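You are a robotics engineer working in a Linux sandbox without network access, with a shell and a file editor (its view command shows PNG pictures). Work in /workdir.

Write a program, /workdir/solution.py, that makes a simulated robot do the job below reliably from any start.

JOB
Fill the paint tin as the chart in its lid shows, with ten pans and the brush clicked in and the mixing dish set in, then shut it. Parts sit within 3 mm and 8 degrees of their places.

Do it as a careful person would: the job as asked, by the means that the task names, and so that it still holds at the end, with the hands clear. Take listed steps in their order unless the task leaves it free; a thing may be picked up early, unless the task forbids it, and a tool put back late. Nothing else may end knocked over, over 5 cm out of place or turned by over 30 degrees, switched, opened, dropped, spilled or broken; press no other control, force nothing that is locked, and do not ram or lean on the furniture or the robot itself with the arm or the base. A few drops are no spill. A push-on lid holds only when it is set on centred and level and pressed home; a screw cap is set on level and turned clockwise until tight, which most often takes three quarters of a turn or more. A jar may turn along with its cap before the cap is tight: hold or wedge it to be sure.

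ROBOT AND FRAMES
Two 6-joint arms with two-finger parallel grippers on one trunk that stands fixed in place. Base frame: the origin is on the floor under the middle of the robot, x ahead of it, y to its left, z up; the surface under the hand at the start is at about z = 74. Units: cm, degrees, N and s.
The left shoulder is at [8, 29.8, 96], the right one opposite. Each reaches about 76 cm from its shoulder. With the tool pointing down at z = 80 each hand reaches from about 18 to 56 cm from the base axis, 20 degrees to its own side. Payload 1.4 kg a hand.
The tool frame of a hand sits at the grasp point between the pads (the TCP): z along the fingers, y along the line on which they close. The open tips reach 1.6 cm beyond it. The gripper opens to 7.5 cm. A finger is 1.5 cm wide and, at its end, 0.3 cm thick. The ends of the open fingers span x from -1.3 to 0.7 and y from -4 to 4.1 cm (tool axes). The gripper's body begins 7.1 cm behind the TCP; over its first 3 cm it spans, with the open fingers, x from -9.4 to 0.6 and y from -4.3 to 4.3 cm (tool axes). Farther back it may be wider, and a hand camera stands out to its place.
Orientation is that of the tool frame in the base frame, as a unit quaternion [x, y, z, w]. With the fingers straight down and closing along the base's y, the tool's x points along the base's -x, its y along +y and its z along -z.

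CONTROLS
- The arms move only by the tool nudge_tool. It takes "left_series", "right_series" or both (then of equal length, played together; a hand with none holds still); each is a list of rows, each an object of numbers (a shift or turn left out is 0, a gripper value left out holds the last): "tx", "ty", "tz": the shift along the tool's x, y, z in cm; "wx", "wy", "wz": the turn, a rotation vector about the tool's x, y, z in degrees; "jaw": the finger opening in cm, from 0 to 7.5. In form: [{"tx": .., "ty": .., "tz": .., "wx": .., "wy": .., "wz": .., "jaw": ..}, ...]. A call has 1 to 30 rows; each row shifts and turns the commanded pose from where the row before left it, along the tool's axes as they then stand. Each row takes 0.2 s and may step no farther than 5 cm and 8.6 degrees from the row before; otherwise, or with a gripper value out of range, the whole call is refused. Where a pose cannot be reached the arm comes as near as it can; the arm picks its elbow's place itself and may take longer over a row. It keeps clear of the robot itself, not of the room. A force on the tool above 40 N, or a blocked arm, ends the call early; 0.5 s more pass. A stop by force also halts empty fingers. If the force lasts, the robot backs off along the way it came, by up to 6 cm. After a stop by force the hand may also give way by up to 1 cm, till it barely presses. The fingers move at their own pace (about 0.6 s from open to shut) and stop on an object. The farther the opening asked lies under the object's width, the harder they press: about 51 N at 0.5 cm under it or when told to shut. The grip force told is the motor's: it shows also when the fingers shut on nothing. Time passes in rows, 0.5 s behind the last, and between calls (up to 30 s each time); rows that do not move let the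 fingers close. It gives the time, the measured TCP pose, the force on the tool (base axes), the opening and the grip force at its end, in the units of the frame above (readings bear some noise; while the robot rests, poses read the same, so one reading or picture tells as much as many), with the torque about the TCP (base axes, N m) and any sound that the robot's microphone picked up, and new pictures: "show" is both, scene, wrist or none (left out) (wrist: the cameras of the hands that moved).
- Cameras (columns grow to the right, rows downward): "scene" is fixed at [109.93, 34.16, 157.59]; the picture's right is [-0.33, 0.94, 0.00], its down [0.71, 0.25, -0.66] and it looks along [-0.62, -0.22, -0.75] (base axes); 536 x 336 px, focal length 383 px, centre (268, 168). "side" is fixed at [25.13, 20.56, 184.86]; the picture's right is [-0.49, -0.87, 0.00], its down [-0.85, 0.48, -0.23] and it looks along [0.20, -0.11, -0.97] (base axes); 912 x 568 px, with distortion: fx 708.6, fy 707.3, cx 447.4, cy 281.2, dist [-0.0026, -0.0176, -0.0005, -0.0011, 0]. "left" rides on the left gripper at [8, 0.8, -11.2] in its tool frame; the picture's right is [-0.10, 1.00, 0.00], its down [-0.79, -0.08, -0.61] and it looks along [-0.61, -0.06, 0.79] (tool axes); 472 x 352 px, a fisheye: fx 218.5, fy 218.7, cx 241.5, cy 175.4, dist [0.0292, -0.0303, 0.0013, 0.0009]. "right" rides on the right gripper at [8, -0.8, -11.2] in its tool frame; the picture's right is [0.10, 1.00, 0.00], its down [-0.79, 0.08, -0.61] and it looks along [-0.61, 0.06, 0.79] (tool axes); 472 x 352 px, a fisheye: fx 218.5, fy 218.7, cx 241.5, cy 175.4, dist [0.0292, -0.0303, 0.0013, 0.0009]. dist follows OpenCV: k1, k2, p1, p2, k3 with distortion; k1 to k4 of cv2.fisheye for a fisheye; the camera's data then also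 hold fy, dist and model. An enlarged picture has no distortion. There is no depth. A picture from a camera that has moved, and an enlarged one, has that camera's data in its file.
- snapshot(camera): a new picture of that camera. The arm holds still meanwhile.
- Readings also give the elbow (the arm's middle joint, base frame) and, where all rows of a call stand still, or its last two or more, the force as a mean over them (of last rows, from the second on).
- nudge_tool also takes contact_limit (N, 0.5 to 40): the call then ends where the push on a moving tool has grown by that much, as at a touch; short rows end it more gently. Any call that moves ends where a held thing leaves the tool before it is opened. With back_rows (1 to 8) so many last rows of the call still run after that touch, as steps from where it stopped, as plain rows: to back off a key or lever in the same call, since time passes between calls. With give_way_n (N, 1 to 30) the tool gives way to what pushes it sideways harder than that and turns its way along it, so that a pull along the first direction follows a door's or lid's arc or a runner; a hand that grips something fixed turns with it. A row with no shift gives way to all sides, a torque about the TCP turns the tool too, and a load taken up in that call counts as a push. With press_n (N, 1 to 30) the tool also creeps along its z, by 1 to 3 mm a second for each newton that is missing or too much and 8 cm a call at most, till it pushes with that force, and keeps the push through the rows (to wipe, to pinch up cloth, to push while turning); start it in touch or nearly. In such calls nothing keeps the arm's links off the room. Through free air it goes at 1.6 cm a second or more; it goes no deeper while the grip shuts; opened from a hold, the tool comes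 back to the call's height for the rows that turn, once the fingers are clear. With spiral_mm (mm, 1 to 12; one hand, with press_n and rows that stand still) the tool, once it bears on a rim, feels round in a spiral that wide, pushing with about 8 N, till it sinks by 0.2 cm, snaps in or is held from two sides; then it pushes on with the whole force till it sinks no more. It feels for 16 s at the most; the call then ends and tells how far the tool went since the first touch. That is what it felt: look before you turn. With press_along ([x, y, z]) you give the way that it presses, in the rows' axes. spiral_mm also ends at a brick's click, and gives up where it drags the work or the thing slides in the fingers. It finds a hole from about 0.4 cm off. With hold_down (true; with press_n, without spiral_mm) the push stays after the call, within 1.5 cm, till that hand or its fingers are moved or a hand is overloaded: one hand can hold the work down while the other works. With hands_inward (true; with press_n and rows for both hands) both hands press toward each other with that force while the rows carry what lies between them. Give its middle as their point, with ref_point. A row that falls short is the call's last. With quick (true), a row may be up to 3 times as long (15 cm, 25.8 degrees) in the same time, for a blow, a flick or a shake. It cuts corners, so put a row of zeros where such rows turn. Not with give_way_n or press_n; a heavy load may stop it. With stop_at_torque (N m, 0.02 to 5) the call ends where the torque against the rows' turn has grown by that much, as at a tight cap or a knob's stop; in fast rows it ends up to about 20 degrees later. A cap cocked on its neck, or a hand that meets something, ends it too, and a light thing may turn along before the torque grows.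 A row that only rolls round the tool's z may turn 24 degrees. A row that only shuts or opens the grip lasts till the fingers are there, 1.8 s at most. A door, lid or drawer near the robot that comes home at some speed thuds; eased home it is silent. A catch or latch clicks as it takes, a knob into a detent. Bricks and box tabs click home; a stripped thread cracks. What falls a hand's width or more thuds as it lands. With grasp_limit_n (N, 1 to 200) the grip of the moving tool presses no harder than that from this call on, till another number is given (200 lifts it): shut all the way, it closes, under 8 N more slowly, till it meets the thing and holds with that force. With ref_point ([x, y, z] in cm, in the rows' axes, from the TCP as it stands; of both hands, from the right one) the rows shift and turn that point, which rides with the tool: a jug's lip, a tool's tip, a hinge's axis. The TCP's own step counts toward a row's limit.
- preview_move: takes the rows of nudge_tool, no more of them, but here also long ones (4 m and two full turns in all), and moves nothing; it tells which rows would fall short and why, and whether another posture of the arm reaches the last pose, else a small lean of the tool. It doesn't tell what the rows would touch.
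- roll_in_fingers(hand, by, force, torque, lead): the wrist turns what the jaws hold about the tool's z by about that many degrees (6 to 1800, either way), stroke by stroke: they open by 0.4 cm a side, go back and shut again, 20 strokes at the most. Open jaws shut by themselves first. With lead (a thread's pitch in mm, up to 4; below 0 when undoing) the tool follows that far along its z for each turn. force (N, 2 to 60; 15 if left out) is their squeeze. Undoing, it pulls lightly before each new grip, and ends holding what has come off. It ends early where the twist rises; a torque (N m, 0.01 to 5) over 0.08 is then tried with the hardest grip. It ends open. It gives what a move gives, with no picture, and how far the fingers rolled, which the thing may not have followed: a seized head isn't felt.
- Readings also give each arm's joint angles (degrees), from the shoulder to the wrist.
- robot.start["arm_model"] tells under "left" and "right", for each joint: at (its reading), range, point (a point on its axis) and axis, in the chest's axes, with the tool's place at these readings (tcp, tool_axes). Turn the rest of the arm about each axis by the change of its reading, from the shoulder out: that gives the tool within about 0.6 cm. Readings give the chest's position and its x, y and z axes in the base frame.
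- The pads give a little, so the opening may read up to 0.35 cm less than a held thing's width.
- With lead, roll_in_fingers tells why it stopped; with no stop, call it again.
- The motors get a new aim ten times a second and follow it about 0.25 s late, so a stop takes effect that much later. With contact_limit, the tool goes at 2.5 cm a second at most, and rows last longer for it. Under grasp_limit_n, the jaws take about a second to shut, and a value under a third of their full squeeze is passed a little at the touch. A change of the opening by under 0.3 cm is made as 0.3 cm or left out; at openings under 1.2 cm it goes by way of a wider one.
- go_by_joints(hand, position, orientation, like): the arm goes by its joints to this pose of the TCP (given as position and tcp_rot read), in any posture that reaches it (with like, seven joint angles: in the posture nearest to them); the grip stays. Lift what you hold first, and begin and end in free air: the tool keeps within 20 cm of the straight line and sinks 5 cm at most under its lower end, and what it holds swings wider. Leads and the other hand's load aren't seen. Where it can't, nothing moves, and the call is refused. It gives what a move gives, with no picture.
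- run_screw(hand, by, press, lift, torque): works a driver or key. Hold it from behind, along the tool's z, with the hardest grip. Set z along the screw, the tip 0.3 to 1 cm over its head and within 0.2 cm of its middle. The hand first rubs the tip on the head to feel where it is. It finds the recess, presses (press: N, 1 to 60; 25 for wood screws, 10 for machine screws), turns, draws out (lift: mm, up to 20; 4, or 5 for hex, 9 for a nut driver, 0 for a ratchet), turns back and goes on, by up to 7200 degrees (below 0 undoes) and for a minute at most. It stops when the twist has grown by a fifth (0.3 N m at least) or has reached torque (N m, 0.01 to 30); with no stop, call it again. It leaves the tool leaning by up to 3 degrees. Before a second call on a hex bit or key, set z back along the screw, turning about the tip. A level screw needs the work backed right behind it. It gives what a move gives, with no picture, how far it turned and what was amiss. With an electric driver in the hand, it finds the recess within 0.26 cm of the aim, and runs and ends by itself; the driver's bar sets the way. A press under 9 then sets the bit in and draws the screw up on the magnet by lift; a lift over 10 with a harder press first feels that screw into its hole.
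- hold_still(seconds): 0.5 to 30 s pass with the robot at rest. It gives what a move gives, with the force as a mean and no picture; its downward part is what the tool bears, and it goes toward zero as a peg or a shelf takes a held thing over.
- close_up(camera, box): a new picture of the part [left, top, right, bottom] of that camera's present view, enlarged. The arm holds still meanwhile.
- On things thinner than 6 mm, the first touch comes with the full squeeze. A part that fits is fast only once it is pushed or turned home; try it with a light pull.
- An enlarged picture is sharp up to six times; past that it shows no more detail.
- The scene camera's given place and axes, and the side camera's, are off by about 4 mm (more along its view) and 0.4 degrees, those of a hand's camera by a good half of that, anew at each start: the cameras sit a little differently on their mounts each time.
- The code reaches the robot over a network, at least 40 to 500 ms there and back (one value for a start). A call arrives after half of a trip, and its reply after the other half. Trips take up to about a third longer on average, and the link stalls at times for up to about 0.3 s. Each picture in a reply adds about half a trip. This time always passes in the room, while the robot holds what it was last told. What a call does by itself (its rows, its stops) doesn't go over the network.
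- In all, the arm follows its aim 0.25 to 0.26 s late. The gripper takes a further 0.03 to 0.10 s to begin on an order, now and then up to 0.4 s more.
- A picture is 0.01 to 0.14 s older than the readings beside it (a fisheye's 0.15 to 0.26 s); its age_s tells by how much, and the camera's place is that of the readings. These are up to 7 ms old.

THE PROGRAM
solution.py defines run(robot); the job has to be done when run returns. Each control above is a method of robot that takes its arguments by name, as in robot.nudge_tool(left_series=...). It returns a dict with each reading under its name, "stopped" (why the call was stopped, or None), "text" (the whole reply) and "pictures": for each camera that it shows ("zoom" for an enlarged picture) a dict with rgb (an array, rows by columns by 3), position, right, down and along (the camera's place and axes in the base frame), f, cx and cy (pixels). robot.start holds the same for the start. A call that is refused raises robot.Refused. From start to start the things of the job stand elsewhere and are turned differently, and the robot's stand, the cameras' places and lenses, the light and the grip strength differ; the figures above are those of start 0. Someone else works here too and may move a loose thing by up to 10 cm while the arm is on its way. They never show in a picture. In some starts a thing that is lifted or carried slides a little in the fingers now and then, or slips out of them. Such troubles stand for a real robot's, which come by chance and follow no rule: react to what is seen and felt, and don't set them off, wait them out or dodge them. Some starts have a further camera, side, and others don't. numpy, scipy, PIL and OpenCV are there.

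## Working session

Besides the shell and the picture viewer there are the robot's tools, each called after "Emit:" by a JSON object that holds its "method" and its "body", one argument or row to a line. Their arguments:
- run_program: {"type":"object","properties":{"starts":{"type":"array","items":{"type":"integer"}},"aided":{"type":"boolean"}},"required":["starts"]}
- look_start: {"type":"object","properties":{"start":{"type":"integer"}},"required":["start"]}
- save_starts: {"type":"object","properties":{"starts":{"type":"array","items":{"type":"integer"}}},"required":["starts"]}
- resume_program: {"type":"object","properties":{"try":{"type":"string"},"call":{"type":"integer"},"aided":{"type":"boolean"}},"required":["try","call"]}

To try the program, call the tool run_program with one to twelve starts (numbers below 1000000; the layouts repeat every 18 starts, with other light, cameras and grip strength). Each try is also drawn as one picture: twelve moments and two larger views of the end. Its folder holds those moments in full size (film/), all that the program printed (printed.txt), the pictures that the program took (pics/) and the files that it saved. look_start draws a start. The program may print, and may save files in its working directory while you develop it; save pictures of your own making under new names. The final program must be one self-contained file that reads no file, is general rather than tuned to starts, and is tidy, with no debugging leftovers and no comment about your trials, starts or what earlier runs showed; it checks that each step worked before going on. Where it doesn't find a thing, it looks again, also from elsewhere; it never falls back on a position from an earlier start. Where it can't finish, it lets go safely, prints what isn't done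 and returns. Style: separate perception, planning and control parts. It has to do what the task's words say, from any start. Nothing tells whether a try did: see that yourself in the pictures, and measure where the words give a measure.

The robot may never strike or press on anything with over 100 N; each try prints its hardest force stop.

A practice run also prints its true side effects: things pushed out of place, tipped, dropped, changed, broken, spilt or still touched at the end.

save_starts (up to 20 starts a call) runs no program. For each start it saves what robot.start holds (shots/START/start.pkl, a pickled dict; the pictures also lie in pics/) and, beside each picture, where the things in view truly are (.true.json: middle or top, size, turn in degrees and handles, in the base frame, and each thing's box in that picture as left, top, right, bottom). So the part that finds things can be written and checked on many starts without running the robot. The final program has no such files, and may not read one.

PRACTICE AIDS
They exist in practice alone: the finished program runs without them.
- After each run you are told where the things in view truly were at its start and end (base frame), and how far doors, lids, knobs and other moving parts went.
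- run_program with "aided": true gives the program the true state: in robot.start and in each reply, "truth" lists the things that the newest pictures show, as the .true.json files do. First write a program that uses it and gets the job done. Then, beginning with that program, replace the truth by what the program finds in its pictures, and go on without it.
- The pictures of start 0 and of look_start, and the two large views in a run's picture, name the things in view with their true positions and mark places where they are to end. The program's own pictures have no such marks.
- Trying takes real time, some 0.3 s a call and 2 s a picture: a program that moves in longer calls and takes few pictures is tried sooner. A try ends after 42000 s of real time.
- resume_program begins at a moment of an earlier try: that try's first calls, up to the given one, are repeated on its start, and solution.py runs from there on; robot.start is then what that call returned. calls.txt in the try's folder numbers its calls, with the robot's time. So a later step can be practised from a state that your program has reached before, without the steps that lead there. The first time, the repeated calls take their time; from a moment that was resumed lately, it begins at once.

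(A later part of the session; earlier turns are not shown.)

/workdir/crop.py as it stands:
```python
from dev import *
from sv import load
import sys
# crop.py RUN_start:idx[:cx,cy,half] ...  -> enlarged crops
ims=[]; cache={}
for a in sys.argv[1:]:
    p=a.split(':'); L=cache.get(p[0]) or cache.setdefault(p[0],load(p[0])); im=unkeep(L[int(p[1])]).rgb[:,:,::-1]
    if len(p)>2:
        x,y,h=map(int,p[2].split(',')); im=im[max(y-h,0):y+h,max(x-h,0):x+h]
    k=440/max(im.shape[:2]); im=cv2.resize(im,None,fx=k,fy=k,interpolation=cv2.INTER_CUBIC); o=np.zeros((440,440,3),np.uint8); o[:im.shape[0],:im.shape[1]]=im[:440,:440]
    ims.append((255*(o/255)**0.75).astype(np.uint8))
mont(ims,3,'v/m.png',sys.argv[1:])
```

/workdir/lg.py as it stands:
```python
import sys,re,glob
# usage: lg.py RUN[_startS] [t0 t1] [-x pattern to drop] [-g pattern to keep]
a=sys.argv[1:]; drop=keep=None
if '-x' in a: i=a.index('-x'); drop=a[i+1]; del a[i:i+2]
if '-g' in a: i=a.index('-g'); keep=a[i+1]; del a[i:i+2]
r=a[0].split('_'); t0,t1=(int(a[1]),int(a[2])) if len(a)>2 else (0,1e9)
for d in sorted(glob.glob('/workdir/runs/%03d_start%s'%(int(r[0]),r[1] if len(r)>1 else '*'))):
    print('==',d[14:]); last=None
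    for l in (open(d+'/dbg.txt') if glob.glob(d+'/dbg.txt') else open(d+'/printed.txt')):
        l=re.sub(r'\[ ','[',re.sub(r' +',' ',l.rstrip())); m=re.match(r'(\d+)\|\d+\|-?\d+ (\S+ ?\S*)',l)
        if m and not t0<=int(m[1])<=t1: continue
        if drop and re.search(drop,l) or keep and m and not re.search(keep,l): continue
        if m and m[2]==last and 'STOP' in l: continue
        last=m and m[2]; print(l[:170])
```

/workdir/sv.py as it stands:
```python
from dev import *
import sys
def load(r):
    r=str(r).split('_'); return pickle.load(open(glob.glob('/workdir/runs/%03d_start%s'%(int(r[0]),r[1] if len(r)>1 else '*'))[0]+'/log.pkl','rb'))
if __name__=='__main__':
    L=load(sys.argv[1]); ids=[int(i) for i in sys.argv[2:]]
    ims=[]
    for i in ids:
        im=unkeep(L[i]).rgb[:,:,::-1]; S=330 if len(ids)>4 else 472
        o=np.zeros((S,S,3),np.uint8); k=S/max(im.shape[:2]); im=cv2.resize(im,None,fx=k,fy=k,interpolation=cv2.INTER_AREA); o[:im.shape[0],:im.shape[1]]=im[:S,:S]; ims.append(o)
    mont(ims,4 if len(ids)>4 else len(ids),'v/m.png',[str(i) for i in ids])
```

```bash
cd /workdir; cat src/i_grasp.py src/h_kin.py
```

```text
# =============================================================================
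# Planning: how to take a part, and where to put it down on the way
# =============================================================================

HOVER = 5.0
TILTS = (-26, -18, -10, -3, 4, 11, 18, 25, 32, 38)
FAR_TILTS = (43, 48, 52)
DETOUR_COST = 7.0
LEAFLET_SLOPE = 0.27

# Outer points of the gripper's body, its camera and the wrist, in the tool's frame.
HAND_POINTS = np.array([[x, y, -7.1] for x in (-9.4, 0.6) for y in (-4.3, 4.3)]
                       + [[10.4, y, -12.0] for y in (-2.5, 2.5)]
                       + [[12.5, 0.0, -16.6], [-9.0, -4.0, -17.0], [-9.0, 4.0, -17.0]])


def unlikeness(tool, tools):
    """About the angle, in radians, by which each of many poses is turned from a given one."""
    return np.sqrt(np.maximum(3.0 - np.sum(tool[:3, :3] * tools[..., :3, :3], axis=(-1, -2)), 0.0))


def beyond_fence(fence, tools):
    """How far the hand reaches into the space where the leaflet may stand."""
    if fence is None:
        return np.zeros(np.shape(tools)[:-2])
    points = carried(tools, HAND_POINTS)
    return np.maximum((points @ fence[0] - fence[1] - LEAFLET_SLOPE * (points[..., 2] - TABLE_Z)).max(-1), 0.0)


def finger_points(opening, ups=(0.0, 0.5, 1.0, 1.6)):
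    return np.array([[x, side * (opening / 2 + y), TIP_Z - up] for up in ups for side in (-1, 1)
                     for x in (-0.6 - 0.75 * up, 0.6) for y in (0.0, 0.28 + 0.18 * up)])


def grasp_tool(tilt, lean, opening, depth):
    """The tool round the origin, closing along y, with its lowest corner a depth below."""
    level = pose(hand_turn(0, tilt)) @ shift(0.1 - np.clip(tilt / 70, -0.5, 0.55), 0, -TIP_Z)
    lowest = apply(spin(x=lean) @ level, finger_points(opening, (0.0,)))[:, 2].min()
    return spin(x=lean) @ shift(z=-(depth + lowest) / np.cos(np.radians(lean))) @ level


class Grasp:
    """A way to take a part. tool is in the part's frame; lying has z up and y across the fingers."""

    def __init__(self, lying, width, depth, tilt, lean=0.0, twist=0.0, fits_seat=False):
        self.lying, self.width, self.tilt, self.lean, self.fits_seat = lying, width, tilt, lean, fits_seat
        twisted = np.radians(abs(twist))
        self.opening = width / np.cos(twisted) + 1.3 * np.tan(twisted) + (1.7 if width > 1.5 else 0.9)
        self.tool = lying @ spin(z=twist) @ grasp_tool(tilt, lean, self.opening, depth)
        self.cost = ((tilt - 6) / 24) ** 2 + (lean / 9) ** 2 + (twist / 20) ** 2

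    def miss(self, part, tool):
        """How far a tool is from this grasp, as a share of what may be allowed."""
        error = (tool[:3, 3] - (part.pose @ self.tool)[:3, 3]) @ (part.pose @ self.lying)[:3, :3]
        return float(np.max(np.abs(error) / [0.25, 0.45 if self.width > 1.5 else 0.2, 0.12]))


def grasps_of(part):
    """All the ways to take a part as it lies."""
    if part.name == "brush":
        return [Grasp(shift(y=-0.9) @ spin(z=yaw), 0.9, 0.36, tilt, lean, fits_seat=True)
                for yaw in (-90, 90) for tilt in TILTS[1:-2] for lean in range(-32, 33, 4)]
    axis = int(np.argmax(np.abs(part.pose[2, :3])))
    up = np.eye(3)[axis] * np.sign(part.pose[2, axis])
    grasps = []
    for across, sign in itertools.product({0, 1, 2} - {axis}, (-1, 1)):
        closing, width = np.eye(3)[across] * sign, 2 * part.half[across]
        if width > 6.0:
            continue
        lying = pose(np.column_stack([np.cross(closing, up), closing, up]))
        if up[2] > 0 and across == (part.name != "dish"):
            grasps += [Grasp(lying, width, part.half[2] - 0.46, tilt, fits_seat=True) for tilt in TILTS]
        grasps += [Grasp(lying, width, 0.25 if axis == 2 else 0.0, tilt, lean, twist) for tilt in TILTS + FAR_TILTS
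                   for lean in (-8, 0, 8) for twist in (-40, -20, 0, 20, 40)]
    return grasps


def pose_cost(kin, tools, fence=None):
    """The cost of bringing the tool down to each of these poses."""
    return ((kin.strain(tools) + kin.strain(shift(z=HOVER) @ tools)) / 2
            + (beyond_fence(fence, tools) / 2.0) ** 2)


def take_costs(kin, scene, part, grasps):
    tools = part.pose @ np.array([grasp.tool for grasp in grasps])
    fingers = carried(tools, np.array([finger_points(grasp.opening) for grasp in grasps]))
    ground = part.corners[:, 2].min()
    costs = pose_cost(kin, tools, scene.fence) + [grasp.cost for grasp in grasps]
    costs += (np.maximum(ground + 0.05 - fingers[..., 2].min(-1), 0.0) / 0.07) ** 2
    costs += (np.maximum(ground + 2.5 - carried(tools, HAND_POINTS)[..., 2].min(-1), 0.0) / 0.5) ** 2
    for box in scene.obstacles(part):
        costs += (np.maximum(0.5 - box.distance(fingers).min(-1), 0.0) / 0.13) ** 2
    for failed in scene.failures:
        if part.apart(failed[:3, 3]) < 3.5:
            costs += np.maximum(2.5 - 4.0 * unlikeness(failed, tools), 0.0)
    return costs


def roll_of(tool):
    """How far a tool, given in the brush's frame, leans round the brush."""
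    return np.degrees(np.arctan2(-tool[0, 2], -tool[2, 2]))


def in_fingers(part, tool):
    """The part in the tool's frame, once the fingers have closed on it."""
    held = inverse(tool) @ part.pose
    held[1, 3] = 0.0
    return part.at(held @ spin(y=roll_of(inverse(held))) if part.name == "brush" else held)


def seat_choices(name, seat, tool):
    """The poses in the tin that count as seated for a part held by this tool (in its frame)."""
    if name == "brush":
        return [(seat @ spin(y=lean - roll_of(tool)), (lean / 7) ** 2) for lean in (0, -7, 7, -14, 14)]
    return [(seat, 0.0), (seat @ spin(z=180), 0.0)]


def plan_seat(kin, scene, name, tool):
    """The cost and the pose in the tin of the best way to seat a part held by this tool."""
    seats, costs = zip(*seat_choices(name, scene.seats[name], tool))
    costs = pose_cost(kin, scene.tin @ np.array(seats) @ tool) + costs
    return costs.min(), seats[int(costs.argmin())]


def seat_costs(kin, scene, name, grasps):
    return np.array([plan_seat(kin, scene, name, grasp.tool)[0] + ((grasp.tilt - 5) / 24) ** 2
                     if grasp.fits_seat and name in scene.seats else np.inf for grasp in grasps])


def seating_grasps(name):
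    return [grasp for grasp in grasps_of(Part(name, shift())) if grasp.fits_seat and not grasp.lean]


def seating_cost(kins, scene, name):
    """How hard a part's seat is to reach for the arm that reaches it best."""
    return min(seat_costs(kin, scene, name, seating_grasps(name)).min() for kin in kins)


def filling_cost(kins, scene):
    """How hard the empty seats are to reach, where the tin stands."""
    return 4.0 * max(seating_cost(kins, scene, name) for name in scene.seats if name not in scene.seated)


def righting_tilts(grasp):
    """The tilts at which a toppled pan, taken by this grasp, falls toward upright when set down."""
    paint = grasp.lying[2, :3]
    if paint[2] < -0.5:
        return [tilt for tilt in TILTS + FAR_TILTS[:2] if abs(tilt - grasp.tilt) >= 70]
    return [tilt for tilt in TILTS if (tilt - grasp.tilt) * paint[0] >= 44]


def plan_grasp(kin, scene, part, near=None):
    """The cost of the best grasp of a part, the grasp, and whether it leads straight to the seat.

    Of grasps that are about as good, one turned like the tool pose near is chosen.
    """
    grasps = grasps_of(part)
    if not part.upright:
        grasps = [grasp for grasp in grasps if righting_tilts(grasp)] or grasps
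    onward = seat_costs(kin, scene, part.name, grasps)
    costs = take_costs(kin, scene, part, grasps) + np.minimum(onward, DETOUR_COST)
    if near is not None:
        costs += unlikeness(near, part.pose @ np.array([grasp.tool for grasp in grasps]))
    best = int(np.argmin(costs))
    return costs[best], grasps[best], bool(onward[best] < DETOUR_COST)


def righting_holds(grasp):
    """The tool's possible poses, in the frame of a pan lying flat, when it puts a toppled pan down."""
    if not righting_tilts(grasp):
        return [inverse(grasp.lying) @ grasp.tool]
    across = spin(z=90 * (grasp.width < 2.5))
    return [across @ grasp_tool(tilt, 0, grasp.width, -0.3) for tilt in righting_tilts(grasp)]


def free_places(scene):
    """Places among the parts that nothing known is near."""
    normal, far = scene.fence
    along = np.cross(UP, normal)
    middle = scene.tin[:3, 3] @ along
    places = np.array([normal * (far - back) + along * (middle + side) + LYING_Z * UP
                       for back in np.arange(6.0, 36.0, 2.5) for side in np.arange(-30.0, 30.1, 2.5)])
    clear = np.array([not scene.on_tin(place, 5.5) for place in places])
    for part in scene.loose:
        clear &= part.distance(places) > (4.0 if part.name == "blank" else 5.0)
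    return places[clear]


def plan_set_downs(kin, kins, scene, name, holds):
    """Tool poses, best first, that put a part down where one of the arms can take it to its seat.

    holds lists the tool's possible poses in the frame of the part lying upright.
    """
    places = free_places(scene)
    lies = np.array([pose(turn([0, 0, yaw]), place) for place in places for yaw in range(0, 360, 15)])
    grasps = seating_grasps(name)
    onward = np.full(len(lies), 30.0)
    for other in kins:
        for grasp, cost in zip(grasps, seat_costs(other, scene, name, grasps)):
            if cost < DETOUR_COST:
                onward = np.minimum(onward, cost + grasp.cost + pose_cost(other, lies @ grasp.tool, scene.fence))
    back = scene.fence[1] - lies[:, :3, 3] @ scene.fence[0]
    onward += ((back - 16.0) / 10.0) ** 2 + np.linalg.norm((lies - scene.tin)[:, :2, 3], axis=1) / 40.0
    costs = np.array([onward + pose_cost(kin, lies @ hold, scene.fence) for hold in holds])
    plans = []
    while len(plans) < 8 and np.isfinite(costs).any():
        hold, lie = np.unravel_index(np.argmin(costs), costs.shape)
        plans.append((lies[lie], holds[hold]))
        costs[:, np.linalg.norm((lies - lies[lie])[:, :2, 3], axis=1) < 3.0] = np.inf
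    return plans


def within_reach(kin, scene, part):
    """The part; or, if it seems to lie just beyond reach, the part drawn a little nearer."""
    if part.apart(kin.shoulder) < 60.0 or np.isfinite(plan_grasp(kin, scene, part)[0]):
        return part
    return part.at(pose(position=3.0 * unit((kin.shoulder - part.position) * [1, 1, 0])) @ part.pose)
# =============================================================================
# Planning: the arm's kinematics
# =============================================================================

MOVING_JOINTS = [0, 1, 3, 4, 5, 6]
SQUARE_POSTURE = np.array([0.0, 0.0, 90.0, 90.0, 90.0, 0.0])
DOWN = np.diag([-1.0, 1.0, -1.0])
LEAST_BEND = 19.0

# The plate that carries the arms: its upper front corner from the left shoulder, its depth and thickness.
PLATE_CORNER, PLATE_DEPTH, PLATE_THICKNESS = np.array([10.0, 13.4, -10.0]), 24.0, 6.0

# Balls (x, y, z, radius) in the tool's frame round the fingers, the gripper, the camera and its line of sight.
HAND_BALLS = np.array([[x, y, z, radius] for x, z, radius in ((-1.2, -2.0, 1.2), (-1.4, -8.6, 2.5), (-7.4, -8.6, 2.5))
                       for y in (-2.3, 2.3)] + [[-4.4, 0.0, -14.0, 3.5], [9.5, 0.0, -13.5, 2.5]]
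                      + [[0.72 * back, 0.0, -back, 0.0] for back in (4.0, 7.0, 9.5)])


def hand_turn(yaw, tilt=0.0):
    """The tool pointing down, turned about the vertical, its tips swung away from its camera."""
    return turn([0, 0, yaw]) @ turn([0, -tilt, 0]) @ DOWN


class Kinematics:
    """One arm's forward and inverse kinematics, from the model that the robot gives.

    The joints are: swivel, shoulder, elbow, wrist pitch, wrist yaw and roll.
    """

    def __init__(self, start, hand):
        model = start["arm_model"][hand]
        chest = pose(np.array(start["chest axes"]).T, start["chest position"])
        self.home = np.array(model["at"])[MOVING_JOINTS]
        self.low, self.high = np.array(model["range"])[MOVING_JOINTS].T
        self.points = apply(chest, np.array(model["point"])[MOVING_JOINTS])
        self.axes = unit(np.array(model["axis"])[MOVING_JOINTS] @ chest[:3, :3].T)
        u, _, vt = np.linalg.svd(np.array(model["tool_axes"]).T)
        self.tool = chest @ pose(u @ vt, model["tcp"])

        tool, points, axes = self.chain(SQUARE_POSTURE)
        self.shoulder = np.r_[points[0, :2], points[1, 2]]
        self.facing = heading(points[3] - points[0])
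        ahead = turn([0, 0, self.facing])[:, 0]
        wrist = np.r_[points[5, :2], points[4, 2]]
        self.wrist = apply(inverse(tool), wrist)
        self.offset = (points[1] - points[0]) @ ahead
        self.links = [length(b - a) for a, b in zip(points[1:4], [*points[2:4], wrist])]
        self.plate = np.abs(self.shoulder) + PLATE_CORNER
        self.straight = 90.0 - angle_between(points[3] - points[2], UP)
        self.signs = np.sign([axes[0, 2], axes[4] @ ahead, axes[5] @ tool[:3, 2]])

    def chain(self, joints):
        """The tool's pose, and a point on and the direction of each joint's axis."""
        rotation, offset = np.eye(3), np.zeros(3)
        points, axes = np.empty((6, 3)), np.empty((6, 3))
        for i in range(6):
            points[i], axes[i] = rotation @ self.points[i] + offset, rotation @ self.axes[i]
            rotation = rotation @ turn(self.axes[i] * (joints[i] - self.home[i]))
            offset = points[i] - rotation @ self.points[i]
        return pose(rotation, offset) @ self.tool, points, axes

    def forward(self, joints):
        return self.chain(joints)[0]

    def jacobian(self, joints, point=None):
        """The shift of the TCP, or of a given point, per degree of each joint."""
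        tool, points, axes = self.chain(joints)
        return np.radians(np.cross(axes, (tool[:3, 3] if point is None else point) - points)).T

    def solve(self, tools):
        """The joints, elbow up, for one pose or many; too far a pose gives a straight arm."""
        tools = np.asarray(tools)
        wrist = tools[..., :3, :3] @ self.wrist + tools[..., :3, 3] - self.shoulder
        swivel = np.arctan2(wrist[..., 1], wrist[..., 0])

        def in_plane(v):
            c, s = np.cos(swivel), np.sin(swivel)
            return v[..., 0] * c + v[..., 1] * s, v[..., 1] * c - v[..., 0] * s, v[..., 2]

        out, side, up = in_plane(tools[..., :3, 2])
        pitch, yaw = np.arctan2(out, up) % (2 * np.pi), np.arcsin(np.clip(side, -1, 1))
        out, side, up = in_plane(tools[..., :3, 1])
        roll = np.arctan2(up * np.sin(pitch) - out * np.cos(pitch),
                          side * np.cos(yaw) - (out * np.sin(pitch) + up * np.cos(pitch)) * np.sin(yaw))
        upper, fore, hand = self.links
        out = np.hypot(wrist[..., 0], wrist[..., 1]) - self.offset - hand * np.sin(pitch)
        up = wrist[..., 2] - hand * np.cos(pitch)
        bend = np.arccos(np.clip((out ** 2 + up ** 2 - upper ** 2 - fore ** 2) / (2 * upper * fore), -1, 1))
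        lift = np.arctan2(out, up) - np.arctan2(fore * np.sin(bend), upper + fore * np.cos(bend))
        swivel, lift, bend, pitch, yaw, roll = np.degrees([swivel, lift, bend, pitch, yaw, roll])
        elbow = bend + self.straight
        return np.stack([self.signs[0] * (swivel - self.facing), lift, elbow, pitch - lift - elbow,
                         90.0 + self.signs[1] * yaw, self.signs[2] * roll], -1)

    def reaches(self, tool):
        joints = self.solve(tool)
        return bool(np.all(joints > self.low + 1.0) and np.all(joints < self.high - 1.0) and joints[2] > LEAST_BEND - 3.0)

    def off_plate(self, points):
        """How far points are from the plate that carries the arms, and from the space under it."""
        return np.linalg.norm(np.maximum(np.abs(points) - self.plate, 0.0), axis=-1)

    def clearance(self, tools):
        """How far the hand keeps from the plate."""
        return (self.off_plate(carried(tools, HAND_BALLS[:, :3])) - HAND_BALLS[:, 3]).min(-1)

    def strain(self, tools):
        """A cost for poses near the arm's limits or near the plate; infinite for those beyond them."""
        joints, clearance = self.solve(tools), self.clearance(tools)
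        margin = np.minimum(joints - self.low, self.high - joints).min(-1)
        elbow = joints[..., 2]
        cost = (np.maximum(10.0 - margin, 0.0) / 4 + (np.maximum(42.0 - elbow, 0.0) / 12) ** 2
                + 1.6 * np.maximum(3.0 - clearance, 0.0) ** 2)
        return np.where((margin > 3.0) & (elbow > LEAST_BEND) & (clearance > 0.3), cost, np.inf)
```

```bash
cd /workdir; cat src/m_arm.py src/n_hand.py; python3 crop.py 37_8:37 37_8:39 37_8:45 37_8:48 37_8:55 37_8:60
```

```text
# =============================================================================
# Control: one arm
# =============================================================================

ROW_SHIFT, ROW_TURN, CALL_ROWS = 4.5, 8.0, 30

# Per joint: how far friction keeps it from its aim (degrees) and its stiffness (N cm a degree).
PLAY = np.array([0.4, 1.15, 0.65, 0.8, 0.8, 0.6])
STIFFNESS = np.array([140.0, 140.0, 140.0, 17.5, 17.5, 17.5])
SHOULDER = np.eye(6)[1]


def line_between(a, b, shift_step, turn_step=ROW_TURN):
    """Poses from a (left out) to b, on a straight line."""
    run, swing = b[:3, 3] - a[:3, 3], turn_vector(a[:3, :3].T @ b[:3, :3])
    count = max(1, int(np.ceil(max(length(run) / shift_step, length(swing) / turn_step))))
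    return [pose(a[:3, :3] @ turn(swing * t), a[:3, 3] + run * t)
            for t in np.arange(1, count + 1) / count]


class Arm:
    """Moves one arm through absolute poses and keeps its newest readings."""

    def __init__(self, robot, side):
        self.robot, self.side = robot, side
        self.kin = Kinematics(robot.start, side)
        self.sounds = []
        self._note(robot.start)
        self.command = self.tool.copy()
        self.lag, self.landings = np.zeros(6), 0

    def _note(self, reply):
        side = self.side
        self.reply = reply
        self.tool = pose(Rotation.from_quat(reply[side + "_tcp_rot"]).as_matrix(), reply[side + "_position"])
        self.jaw, self.squeeze = reply[side + "_grip_width"], reply[side + "_gripper_force"]
        self.force = np.array(reply[side + "_contact_force"])
        self.sounds += [line for line in reply.get("text", "").splitlines() if line.startswith("heard")]

    @property
    def joints(self):
        return self.kin.solve(self.tool)

    def heard(self, *words):
        """Whether one of these sounds was picked up since this was last asked."""
        sounds, self.sounds = " ".join(self.sounds), []
        return any(word in sounds for word in words)

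    def play(self, poses, jaw=None, **options):
        """Command the poses, a row each. False if the robot stopped early."""
        rows, last = [], self.command
        for target in poses:
            for m in line_between(last, target, ROW_SHIFT):
                row = dict(zip(("tx", "ty", "tz", "wx", "wy", "wz"), map(float, step_between(last, m))))
                rows.append(row if jaw is None else {**row, "jaw": float(jaw)})
                last = m
        for first in range(0, len(rows), CALL_ROWS):
            series = {self.side + "_series": rows[first:first + CALL_ROWS]}
            self._note(self.robot.nudge_tool(**series, **options))
            if self.reply["stopped"] or "out of reach" in self.reply["text"]:
                self.command = self.tool.copy()
                return False
        self.command = last
        return True

    def play_joints(self, path, **options):
        path = np.clip(path, self.kin.low + 0.5, self.kin.high - 0.5)
        return self.play([self.kin.forward(joints) for joints in path], **options)

    def glide(self, target, step=3.5, **options):
        return self.play(line_between(self.command, target, step) + [target], **options)

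    def grip(self, jaw, **options):
        return self.play([self.command], jaw=jaw, **options)

    def route(self, target, fence):
        """Poses through free air to a target: by the joints, at evenly changing height, round fence and plate."""
        ends = np.array([self.command, target])
        start, end = self.kin.solve(ends)
        count = int(np.ceil(max(length(ends[1, :3, 3] - ends[0, :3, 3]) / 3.2, np.abs(end - start).max() / 6.5, 1)))
        path = []
        for t in np.arange(1, count) / count:
            tool = self.kin.forward(start + t * (end - start))
            tool[2, 3] = ends[:, 2, 3] @ [1 - t, t]
            if fence is not None:
                excess = beyond_fence(fence, tool) - beyond_fence(fence, ends).max()
                tool[:3, 3] -= fence[0] * np.clip(excess, 0.0, 10.0 * np.sin(np.pi * t))
            outward = unit((tool[:3, 3] - self.kin.shoulder) * [1, 1, 0])
            wanted = min(3.5, self.kin.clearance(ends).min() + 8.0 * np.sin(np.pi * t))
            options = np.array([pose(position=outward * away) @ tool for away in np.arange(0.0, 15.0, 0.5)])
            path.append(options[np.argmax(self.kin.clearance(options) >= wanted)])
        return path + [target] * 2

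    def travel(self, target, fence=None, **options):
        """Go through free air to a pose; after a stop, go on from a little higher and nearer."""
        for _ in range(3):
            arrived = self.play(self.route(target, fence), **options)
            if arrived or not self.reply["stopped"]:
                break
            inward = unit((self.kin.shoulder - self.tool[:3, 3]) * [1, 1, 0])
            self.glide(pose(position=2.0 * (UP + inward)) @ self.tool, step=1.0)
        self.resync()
        return arrived

    def resync(self):
        """Name the commanded pose outright, so that the rows' rounding does not add up."""
        try:
            self._note(self.robot.go_by_joints(
                hand=self.side, position=self.command[:3, 3].tolist(),
                orientation=Rotation.from_matrix(self.command[:3, :3]).as_quat().tolist(),
                like=np.insert(self.kin.solve(self.command), 2, 0.0).tolist()))
            stopped = self.reply["stopped"]
        except self.robot.Refused:
            stopped = True
        if stopped:
            self.command = self.tool.copy()
        self.landings = min(self.landings, 1)

    def land(self, target, rise, **options):
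        """Come down onto a pose so that each joint arrives from one side, its friction made up for."""
        if not self.kin.reaches(target):
            return False
        goal = self.kin.solve(target)
        jacobian = self.kin.jacobian(goal)
        way = np.array([1.0, -1.0, -1.0, 1.0, -np.sign(jacobian[:, 0] @ jacobian[:, 4]) or 1.0, 1.0])
        lead = way * (2 * PLAY + [0.5, 1, 1, 1.5, 1.2, 1.5])
        lead[1] = rise / jacobian[2, 1] - 2 * PLAY[1]
        end = goal - way * PLAY + self.lag
        haste = np.array([3, 1, 3, 1.5, 3, 3])
        path = [end + lead * [0, 1, 0, 0, 0, 0]] * 2 + [end + lead] * 3
        path += [end + lead * np.clip(1 - t * haste, 0, 1) for t in (1 / 3, 2 / 3, 1, 1)]
        arrived = self.play_joints(path, **options)
        miss = self.joints - goal
        if arrived and np.abs(miss).max() < 2.5:
            self.landings += 1
            self.lag = np.clip(self.lag - miss / min(self.landings, 5), -2.0, 2.0)
        return arrived

    def swung(self, joints, drop):
        """The joints after the shoulder alone has lowered the tool by so much."""
        joints = np.array(joints)
        joints[1] += drop / -self.kin.jacobian(joints)[2, 1]
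        return joints

    def aim(self, target, height, **options):
        """Hover at a height from which the shoulder alone would lower the tool to a pose."""
        return self.land(self.kin.forward(self.swung(self.kin.solve(target), -height)), 1.2, **options)

    def sunk_to(self, target):
        """Where the tool would be if the shoulder alone lowered it to the height of a pose."""
        joints = self.joints
        for _ in range(2):
            joints = self.swung(joints, (self.kin.forward(joints) - target)[2, 3])
        return self.kin.forward(joints)

    def sink(self, drop, pace=0.5):
        """Lower the tool, or raise it, by the shoulder alone, while friction holds the other joints."""
        end = self.swung(self.joints, drop) + self.lag + SHOULDER * PLAY * np.sign(drop)
        run = SHOULDER * (self.kin.solve(self.command) - end)
        return self.play_joints([end + run * t for t in np.linspace(1, 0, int(abs(drop) / pace) + 3)[1:]] + [end])

    def feel_down(self, most):
        """Lower the tool until it rests on something."""
        top = self.tool[2, 3]
        while top - self.tool[2, 3] < most:
            height = self.tool[2, 3]
            if not self.sink(1.0) or height - self.tool[2, 3] < 0.35:
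                return True
        return False

    def press(self, direction, point, forces):
        """Push with a point that is in touch, a row for each force, bending each joint by its share."""
        joints = self.joints
        give = np.degrees(self.kin.jacobian(joints, point).T @ direction) / STIFFNESS
        return self.play_joints([joints + self.lag + SHOULDER * PLAY + give * force for force in forces])

    def relax(self):
        """Stop pushing, without moving."""
        return self.play_joints([self.joints + self.lag] * 2)

    def rise(self, height):
        """Lift the tool straight up from where it is."""
        start = self.kin.forward(self.joints + self.lag)
        path = self.kin.solve([shift(z=z) @ start for z in np.linspace(0, height, int(height / 1.3) + 2)[1:]])
        if not self.play_joints(np.vstack([path, path[-1]]) - SHOULDER * PLAY):
            self.glide(shift(z=height) @ self.tool)
            self.resync()

    def follow(self, poses, **options):
        """Go along a smooth path, each joint aimed ahead by as much as friction holds it back."""
        path = self.kin.solve([self.tool] + list(poses))
        ahead = PLAY * np.tanh(np.gradient(path, axis=0) / 0.15)
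        return self.play_joints((path + ahead + self.lag)[1:], **options)
# =============================================================================
# Control: an arm with its camera and fingers
# =============================================================================

FULL_GRIP = 200


class Hand(Arm):
    """An arm that also takes pictures, each placed where the arm's readings put its camera."""

    def __init__(self, robot, side):
        super().__init__(robot, side)
        self.lens = View(robot.start["pictures"][side])
        self.given_mount = self.mount = inverse(self.tool) @ self.lens.pose
        self.outward = 1.0 if side == "left" else -1.0
        self.partner, self.parked = None, False

    def station(self, azimuth, radius, height, tilt):
        """A pose in the air in front of the shoulder; the azimuth counts away from the other arm."""
        azimuth *= self.outward
        place = self.kin.shoulder + radius * turn([0, 0, azimuth])[:, 0]
        return pose(hand_turn(azimuth, tilt), [*place[:2], height])

    def park(self, fence=None):
        if not self.parked:
            self.parked = self.travel(self.station(38, 24, 100, 0), fence)

    def go(self, target, fence=None, **options):
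        """Travel to a pose, once the other arm is out of the way."""
        self.partner.park(fence)
        self.parked = False
        return self.travel(target, fence, **options)

    @property
    def holding(self):
        return self.jaw > 0.5 and self.squeeze > 3.0

    def let_go(self, room):
        """Stop pushing, open the fingers by so much and draw them up."""
        self.relax()
        self.grip(min(self.jaw + room, 7.5))
        self.sink(-1.2)
        self.rise(HOVER - 1.2)

    def free(self):
        """Put down what the fingers still hold, and lift them clear."""
        if not self.parked:
            if self.holding:
                self.feel_down(30.0)
            self.let_go(1.4)
            self.grip(7.5, grasp_limit_n=FULL_GRIP)

    def _view(self, picture):
        view = View(picture)
        self.tool = view.pose @ inverse(self.given_mount)
        view.pose = self.tool @ self.mount
        cover_hand(view, self.tool, self.jaw, 0.12)
        cover_box(view, self.kin.plate * [1, -1, 1] - [PLATE_DEPTH, 0, PLATE_THICKNESS], self.kin.plate)
        dbg('view', view)
        return view

    def look(self):
        return self._view(self.robot.snapshot(camera=self.side)["pictures"][self.side])

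    def zoom(self, point, half):
        """An enlarged picture of what lies within half (cm) of a point."""
        lens = self.lens
        lens.pose = self.tool @ self.mount
        reach = np.clip(half * lens.focal[0] / length(point - lens.position), 8, lens.size.min() / 2 - 1)
        middle = np.clip(lens.project(point), reach, lens.size - reach)
        box = [int(round(v)) for v in (*(middle - reach), *(middle + reach))]
        return self._view(self.robot.close_up(camera=self.side, box=box)["pictures"]["zoom"])

    def calibrate(self):
        """Find the camera's place on the hand from a picture of the fingers."""
        for azimuth, height in ((15, 96), (0, 90), (30, 92), (-15, 94)):
            self.go(self.station(azimuth, 26, height, 0), jaw=3.4)
            self.play([self.command] * 2, show="wrist")
            self.given_mount = self.mount = inverse(self.tool) @ View(self.reply["pictures"][self.side]).pose
            view = self.zoom(apply(self.tool, [0, 0, 0.5]), 3.6)
            fit = fit_fingers(view, self.tool, self.jaw)
            dbg('fingers', fit.share, step_between(self.tool, fit.pose)[:3])
            if fit.share > 0.68:
                self.mount = inverse(fit.pose) @ view.pose
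                return


def make_hands(robot):
    left, right = Hand(robot, "left"), Hand(robot, "right")
    left.partner, right.partner = right, left
    right.park()
    return left, right


def nearest_hand(hands, place):
    return min(hands, key=lambda hand: length(place - hand.kin.shoulder))
```

View /workdir/v/m.png

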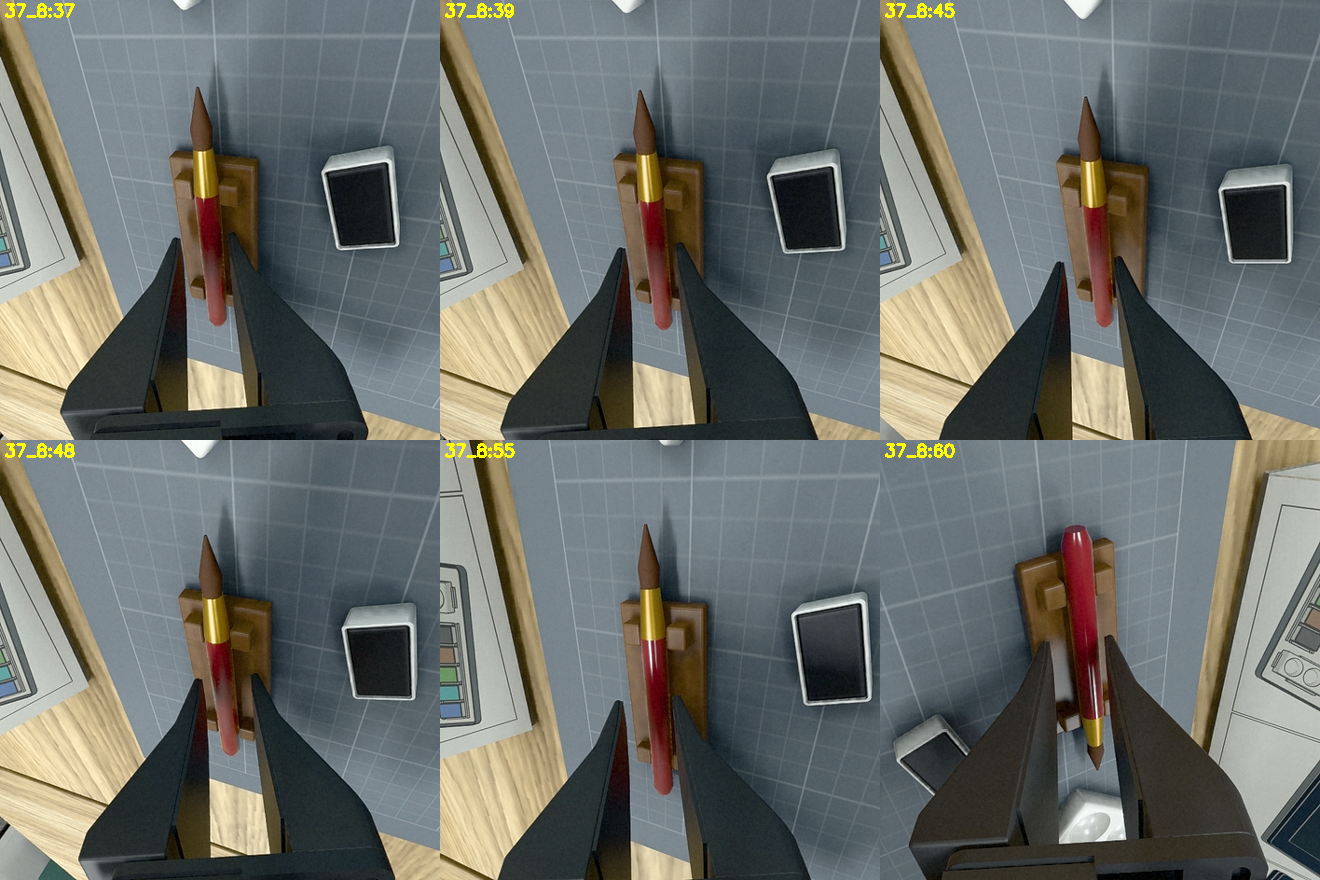

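```bash
cd /workdir; ls runs/037_start8 runs/037_start8/*/ | head -60; cat shots/8/pics/000_scene.true.json | python3 -c "
import json,sys
d=json.load(sys.stdin)
print(str(d)[:3000])"
```

```text
runs/037_start8:
calls.txt
dbg.txt
film
film.png
log.pkl
pics
printed.txt
solution.py

runs/037_start8/film/:
00_0s.png
01_23s.png
02_39s.png
03_62s.png
04_86s.png
05_113s.png
06_136s.png
07_170s.png
08_214s.png
09_269s.png
10_317s.png
11_390s.png

runs/037_start8/pics/:
000_left.json
000_left.png
000_right.json
000_right.png
000_scene.json
000_scene.png
000_side.json
000_side.png
008_right.json
008_right.png
009_zoom.json
009_zoom.png
016_left.json
016_left.png
017_zoom.json
017_zoom.png
020_left.json
020_left.png
021_zoom.json
021_zoom.png
025_left.json
025_left.png
026_zoom.json
026_zoom.png
030_left.json
030_left.png
031_zoom.json
031_zoom.png
032_zoom.json
032_zoom.png
033_zoom.json
033_zoom.png
034_zoom.json
034_zoom.png
035_zoom.json
{'time_s': 0.0, 'things': [{'name': 'paint tin', 'centre': [47.2, 9.3, 75.6], 'size': [17.8, 11.8, 1.3], 'yaw': 94.0, 'tilt': 5, 'foot_top_z': [74.4, 76.8], 'box': [228, 159, 303, 234]}, {'name': 'mixing dish', 'centre': [71.5, 24.3, 75.3], 'size': [3.0, 8.4, 1.1], 'yaw': 48.0, 'tilt': 0, 'foot_top_z': [74.8, 75.9], 'box': [307, 117, 339, 133]}, {'name': 'yellow paint pan', 'centre': [54.5, 23.8, 75.3], 'size': [1.9, 3.0, 1.0], 'yaw': 27.0, 'tilt': 0, 'foot_top_z': [74.8, 75.8], 'box': [261, 140, 274, 151]}, {'name': 'orange paint pan', 'centre': [71.5, -10.5, 75.3], 'size': [1.9, 3.0, 1.0], 'yaw': 134.0, 'tilt': 0, 'foot_top_z': [74.8, 75.8], 'box': [389, 218, 400, 232]}, {'name': 'red paint pan', 'centre': [56.8, 37.0, 75.3], 'size': [1.9, 3.0, 1.0], 'yaw': 145.0, 'tilt': 0, 'foot_top_z': [74.8, 75.8], 'box': [252, 105, 260, 116]}, {'name':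 'pink paint pan', 'centre': [48.1, -15.5, 75.3], 'size': [1.9, 3.0, 1.0], 'yaw': 79.0, 'tilt': 0, 'foot_top_z': [74.8, 75.8], 'box': [307, 276, 323, 289]}, {'name': 'purple paint pan', 'centre': [51.6, 39.5, 75.3], 'size': [1.9, 3.0, 1.0], 'yaw': 9.0, 'tilt': 0, 'foot_top_z': [74.8, 75.8], 'box': [230, 105, 241, 115]}, {'name': 'blue paint pan', 'centre': [49.4, -25.8, 75.3], 'size': [1.9, 3.0, 1.0], 'yaw': 110.0, 'tilt': 0, 'foot_top_z': [74.8, 75.8]}, {'name': 'teal paint pan', 'centre': [58.1, -23.7, 75.3], 'size': [1.9, 3.0, 1.0], 'yaw': -142.0, 'tilt': 0, 'foot_top_z': [74.8, 75.8], 'box': [368, 290, 384, 306]}, {'name': 'green paint pan', 'centre': [44.8, 35.9, 74.9], 'size': [1.9, 3.0, 1.0], 'yaw': 164.0, 'tilt': 90, 'foot_top_z': [74.0, 75.9], 'box': [213, 121, 222, 133]}, {'name': 'brown paint pan', 'centre': [65.1, -26.2, 75.3], 'size': [1.9, 3.0, 1.0], 'yaw': -118.0, 'tilt': 0, 'foot_top_z': [74.8, 75.8], 'box': [403, 290, 419, 301]}, {'name': 'black paint pan', 'centre': [64.1, 33.3, 75.3], 'size': [1.9, 3.0, 1.0], 'yaw': -163.0, 'tilt': 0, 'foot_top_z': [74.8, 75.8], 'box': [279, 106, 291, 117]}, {'name': 'pocket brush', 'centre': [69.2, 35.2, 75.8], 'size': [10.4, 0.9, 0.9], 'yaw': -90.0, 'tilt': 0, 'foot_top_z': [75.4, 76.3], 'box': [289, 89, 306, 112]}, {'name': 'paint tin lid', 'centre': [35.5, 8.5, 74.7], 'moves': 'turns', 'axis': [0.07, -1.0, 0.01], 'pivot': [41.3, 8.9, 75.7], 'now': 178.7, 'shut_open': [0.0, 180.0], 'box': [184, 179, 259, 257]}, {'name': 'white paint pan', 'centre': [53.6, -29.8, 75.3], 'size': [1.9, 3.0, 1.0], 'yaw': -91.0, 'tilt': 0, 'foot_top_z': [74.8, 75.8]}, {'name': 'grey paint pan', 'centre': [61.1, 23.3, 75.3], 'size': [1.9, 3.0, 1.0], 'yaw': -80.0, 'tilt': 0, 'foot_top_z': [74.8, 75.8], 'box': [284, 134, 297, 145]}]}
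```

```bash
cd /workdir; cat t21.py; python3 lg.py 29_8 -g 'brush|plan|gripped|take|held' | tail -60 | cut -c1-170
```

```text
from dev import *
import time
st=pickle.load(open('shots/3/start.pkl','rb'))
K={h:Kinematics(st,h) for h in('left','right')}
for s in range(18):
    sc=true_scene(truth(s)); out=f'{s:2d} fence {heading(sc.fence[0]):.0f} {sc.fence[1]:.1f} |'; t0=time.time(); nd=0
    for n in sc.seats:
        p=sc.get(n); (c,g,d),h=min(((plan_grasp(k,sc,p),h) for h,k in K.items()),key=lambda r:r[0][0])
        if d and c<4: nd+=1; continue
        out+=f' {n}:{h[0]}{"D" if d else "S"}{c:.0f}/t{g.tilt}l{g.lean:.0f}'
        if not d and np.isfinite(c):
            P=plan_set_downs(K[h],K.values(),sc,n,[g.tool])
            if P: q=p.at(P[0][0]); r=min((plan_grasp(k,sc,q) for k in K.values()),key=lambda r:r[0]); out+=f'>{r[0]:.0f}{"" if r[2] else "!!"}'
            else: out+='>none'
    print(out,nd,round(time.time()-t0))
3162|2495|1166 spot [46.63 8.63 75.2 ] 2.37 ((dish 0.84) (brush 0.84) (purple 0.92) (pink 0.91) (red 0.90) (orange 0.88) (black 0.88) (brown 0.83))
3162|2495|1166 PART brush 7 brush [50.7 4.36 73.77]
3172|2498|1167 hover brush ((blue 0.98) (green 0.85) (pink 0.83) (brown 0.83) (orange 0.81) (red 0.78) (yellow 0.63)) None
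3177|2506|1173 spot [40.77 11.03 75.2 ] 3.71 ((dish 0.97) (brush 0.66) (pink 1.00) (red 0.97) (purple 0.92) (green 0.88) (orange 0.87) (brown 0.85) (yellow 0.82) (black 0
3177|2508|1175 spot [53.37 4.73 75.2 ] 2.50 ((brush 0.65) (black 0.86) (blue 0.85) (brown 0.83) (green 0.81) (red 0.80) (teal 0.80))
3177|2509|1176 spot [46.47 9.23 75.2 ] 2.41 ((dish 0.96) (brush 0.66) (pink 1.00) (red 0.97) (purple 0.92) (green 0.89) (brown 0.88) (yellow 0.86) (orange 0.86) (black 0.
3177|2512|1179 spot [46.47 4.43 75.2 ] 2.15 ((brush 0.65) (pink 0.98) (purple 0.92) (brown 0.87) (orange 0.86) (red 0.85) (green 0.81) (yellow 0.78) (teal 0.76) (white 0.
3177|2513|1180 spot [37.47 6.83 75.2 ] 2.14 ((brush 0.65) (pink 1.00) (red 0.96) (orange 0.87) (green 0.82) (yellow 0.80))
3188|2519|1184 spot [55.98 -0.31 75.2 ] 8.26 ((brush 0.63) (brown 0.88) (green 0.83) (teal 0.78) (blue 0.73))
3188|2522|1187 spot [41.88 10.49 75.2 ] 2.33 ((dish 0.98) (brush 0.70) (red 0.90) (purple 0.81) (pink 0.81) (green 0.81) (orange 0.79) (teal 0.79) (brown 0.78) (yellow 0.
3188|2523|1188 spot [44.58 14.99 75.2 ] 2.24 ((dish 0.95) (brush 0.70) (red 0.89) (pink 0.87) (black 0.86) (purple 0.85) (brown 0.82) (green 0.82) (orange 0.78) (teal 0.7
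3188|2524|1189 spot [53.58 5.09 75.2 ] 2.20 ((brush 0.67) (red 0.90) (brown 0.89) (black 0.87) (green 0.86) (orange 0.78) (teal 0.71) (blue 0.71))
3199|2535|1198 spot [47.24 -0.69 75.2 ] 3.51 ((brush 0.57) (red 0.94) (pink 0.93) (orange 0.88) (yellow 0.88) (green 0.87) (teal 0.82) (blue 0.74))
3199|2536|1199 spot [52.94 4.41 75.2 ] 2.35 ((brush 0.62) (pink 0.92) (red 0.92) (teal 0.86) (green 0.86) (brown 0.86) (black 0.79) (blue 0.78))
3199|2537|1200 spot [38.84 3.51 75.2 ] 2.23 ((brush 0.62) (pink 0.93) (red 0.92) (orange 0.91) (yellow 0.91) (teal 0.84) (blue 0.83) (green 0.70))
3199|2539|1202 spot [46.04 4.11 75.2 ] 2.06 ((brush 0.61) (orange 0.93) (pink 0.92) (red 0.92) (brown 0.89) (green 0.88) (black 0.88) (yellow 0.87) (teal 0.83) (blue 0.83
3199|2540|1203 spot [41.54 6.51 75.2 ] 2.01 ((brush 0.63) (red 0.93) (pink 0.91) (orange 0.91) (yellow 0.89) (brown 0.88) (green 0.86) (teal 0.85) (black 0.84) (blue 0.83
3215|2557|1216 spot [53.64 4.55 75.2 ] 2.45 ((brush 0.63) (teal 0.88) (black 0.88) (red 0.85) (blue 0.83) (green 0.81) (brown 0.75))
3215|2558|1217 spot [46.74 9.05 75.2 ] 2.44 ((dish 0.86) (brush 0.65) (purple 0.89) (orange 0.87) (yellow 0.83) (pink 0.82) (black 0.81) (red 0.81) (brown 0.76))
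3215|2562|1221 spot [47.64 14.15 75.2 ] 2.06 ((dish 0.86) (brush 0.88) (pink 0.93) (purple 0.92) (black 0.90))
3215|2562|1221 PART brush 8 brush [50.91 4.7 73.28]
3227|2565|1222 hover brush ((purple 0.90) (green 0.83) (red 0.82) (brown 0.77) (orange 0.67) (yellow 0.63)) None
3231|2572|1227 spot [40.46 10.9 75.2 ] 3.48 ((dish 0.97) (brush 0.65) (pink 1.00) (purple 0.93) (red 0.89) (yellow 0.87) (brown 0.87) (green 0.84) (orange 0.84) (black 0.
3231|2574|1229 spot [53.66 4.6 75.2 ] 2.50 ((brush 0.65) (black 0.89) (blue 0.83) (red 0.82) (teal 0.81) (brown 0.80) (green 0.79))
3231|2575|1230 spot [46.46 9.1 75.2 ] 2.42 ((dish 0.96) (brush 0.66) (pink 0.99) (purple 0.96) (red 0.92) (yellow 0.89) (brown 0.86) (orange 0.85) (black 0.81))
3231|2578|1233 spot [46.76 4.3 75.2 ] 2.05 ((brush 0.65) (purple 0.97) (pink 0.94) (red 0.90) (yellow 0.88) (brown 0.87) (orange 0.78) (green 0.77) (teal 0.71))
3240|2588|1241 spot [41.73 10.35 75.2 ] 2.21 ((dish 0.98) (brush 0.70) (pink 0.91) (red 0.88) (purple 0.86) (brown 0.81) (green 0.80) (black 0.78) (teal 0.75) (orange 0.7
3240|2589|1242 spot [39.63 5.25 75.2 ] 2.10 ((brush 0.73) (pink 0.70) (red 0.64) (teal 0.59))
3250|2599|1250 spot [47.11 -0.81 75.2 ] 3.50 ((brush 0.59) (pink 0.93) (red 0.93) (green 0.88) (orange 0.88) (yellow 0.85) (teal 0.82) (blue 0.81))
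3250|2600|1251 spot [53.11 4.59 75.2 ] 2.37 ((brush 0.61) (pink 0.92) (red 0.92) (green 0.86) (brown 0.86) (blue 0.83) (black 0.81) (teal 0.81))
3250|2602|1253 spot [39.01 3.69 75.2 ] 2.26 ((brush 0.61) (pink 0.93) (red 0.92) (yellow 0.90) (green 0.89) (orange 0.88) (blue 0.83) (teal 0.83))
3250|2603|1254 spot [45.91 3.99 75.2 ] 2.14 ((brush 0.66) (red 0.94) (pink 0.94) (orange 0.91) (yellow 0.90) (green 0.87) (black 0.87) (brown 0.87) (teal 0.86) (blue 0.83
3250|2604|1255 spot [41.41 6.39 75.2 ] 2.03 ((brush 0.66) (pink 0.92) (brown 0.92) (orange 0.92) (red 0.91) (yellow 0.91) (black 0.88) (green 0.86) (purple 0.85) (teal 0.
3266|2624|1271 spot [46.87 8.99 75.2 ] 2.46 ((dish 0.87) (brush 0.65) (purple 0.89) (pink 0.86) (yellow 0.86) (orange 0.85) (red 0.82) (black 0.82) (brown 0.75))
3266|2625|1272 spot [53.47 4.49 75.2 ] 2.46 ((brush 0.65) (teal 0.88) (black 0.88) (red 0.83) (brown 0.81) (blue 0.81) (green 0.81))
3266|2627|1274 spot [46.57 4.49 75.2 ] 2.13 ((brush 0.63) (purple 0.93) (orange 0.87) (teal 0.86) (yellow 0.86) (pink 0.86) (red 0.83) (brown 0.80) (green 0.76))
3266|2629|1276 spot [47.77 14.09 75.2 ] 2.00 ((dish 0.89) (brush 0.88) (purple 0.96) (pink 0.90) (black 0.85))
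3266|2629|1276 PART brush 9 brush [50.87 4.64 73.3 ]
3280|2632|1277 hover brush ((purple 0.86) (red 0.82) (brown 0.71) (orange 0.66) (brown 0.59) (yellow 0.58) (green 0.56)) None
3285|2640|1283 spot [40.68 11.46 75.2 ] 3.73 ((dish 0.96) (brush 0.63) (pink 0.98) (red 0.96) (purple 0.92) (yellow 0.90) (brown 0.87) (orange 0.85) (green 0.83) (black 0
3285|2642|1285 spot [53.58 4.56 75.2 ] 2.47 ((brush 0.65) (black 0.91) (blue 0.84) (green 0.82) (red 0.80) (teal 0.79) (brown 0.79))
3285|2643|1286 spot [46.68 9.06 75.2 ] 2.42 ((dish 0.96) (brush 0.65) (pink 0.99) (purple 0.95) (red 0.93) (yellow 0.89) (brown 0.85) (orange 0.84) (black 0.83))
3285|2646|1289 spot [46.68 4.56 75.2 ] 2.12 ((brush 0.65) (pink 0.98) (yellow 0.94) (purple 0.91) (brown 0.86) (red 0.85) (orange 0.81) (green 0.76) (teal 0.76))
3295|2653|1294 spot [55.95 -0.61 75.2 ] 7.87 ((brush 0.62) (brown 0.93) (teal 0.78) (green 0.77) (blue 0.76))
3295|2656|1297 spot [44.55 14.39 75.2 ] 2.54 ((dish 0.98) (brush 0.73) (pink 0.91) (purple 0.88) (brown 0.84) (green 0.83) (black 0.81) (red 0.81) (orange 0.77) (blue 0.7
3295|2657|1298 spot [54.75 7.19 75.2 ] 2.21 ((brush 0.61) (brown 0.93) (green 0.81) (black 0.79) (teal 0.76) (blue 0.73))
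3295|2658|1299 spot [42.15 10.49 75.2 ] 2.16 ((dish 0.98) (brush 0.68) (red 0.91) (pink 0.90) (purple 0.86) (brown 0.83) (green 0.80) (black 0.78) (orange 0.78) (teal 0.7
3295|2659|1300 spot [39.75 5.39 75.2 ] 2.08 ((brush 0.83) (red 0.65) (pink 0.64) (teal 0.63))
3295|2659|1300 PART brush 10 brush [49.87 4.75 74.39]
3308|2662|1301 hover brush ((blue 1.00) (brown 0.94) (black 0.94) (green 0.92) (teal 0.85) (pink 0.83) (yellow 0.83) (red 0.76) (orange 0.73)) None
3315|2672|1309 spot [39.37 11.38 75.2 ] 3.14 ((dish 0.97) (brush 0.65) (pink 0.97) (purple 0.96) (red 0.88) (yellow 0.87) (orange 0.85) (brown 0.85) (black 0.83))
3315|2673|1310 spot [46.57 8.98 75.2 ] 2.49 ((dish 0.98) (brush 0.66) (pink 0.97) (purple 0.96) (red 0.89) (yellow 0.88) (black 0.88) (brown 0.86) (orange 0.79))
3315|2674|1311 spot [53.17 4.18 75.2 ] 2.45 ((brush 0.65) (red 0.91) (black 0.90) (blue 0.85) (brown 0.82) (teal 0.81) (green 0.80))
3315|2676|1313 spot [46.87 4.18 75.2 ] 2.13 ((brush 0.61) (purple 0.94) (pink 0.93) (yellow 0.91) (orange 0.83) (brown 0.83) (red 0.82) (green 0.77) (teal 0.73))
3315|2677|1314 spot [39.07 4.18 75.2 ] 2.11 ((brush 0.92) (pink 0.99) (red 0.91) (orange 0.86) (yellow 0.82))
3315|2677|1314 PART brush 11 brush [50.32 4.33 73.71]
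3334|2682|1315 hover brush ((yellow 0.79) (orange 0.62)) None
3339|2690|1321 spot [45.54 3.48 75.2 ] 2.70 ((brush 0.84) (orange 0.87) (green 0.82) (teal 0.81) (red 0.80) (blue 0.77) (yellow 0.75) (pink 0.71) (purple 0.69))
3339|2690|1321 FILLED (brush is not in its place)
Not done: brush is not in its place; the lid is left open.
```

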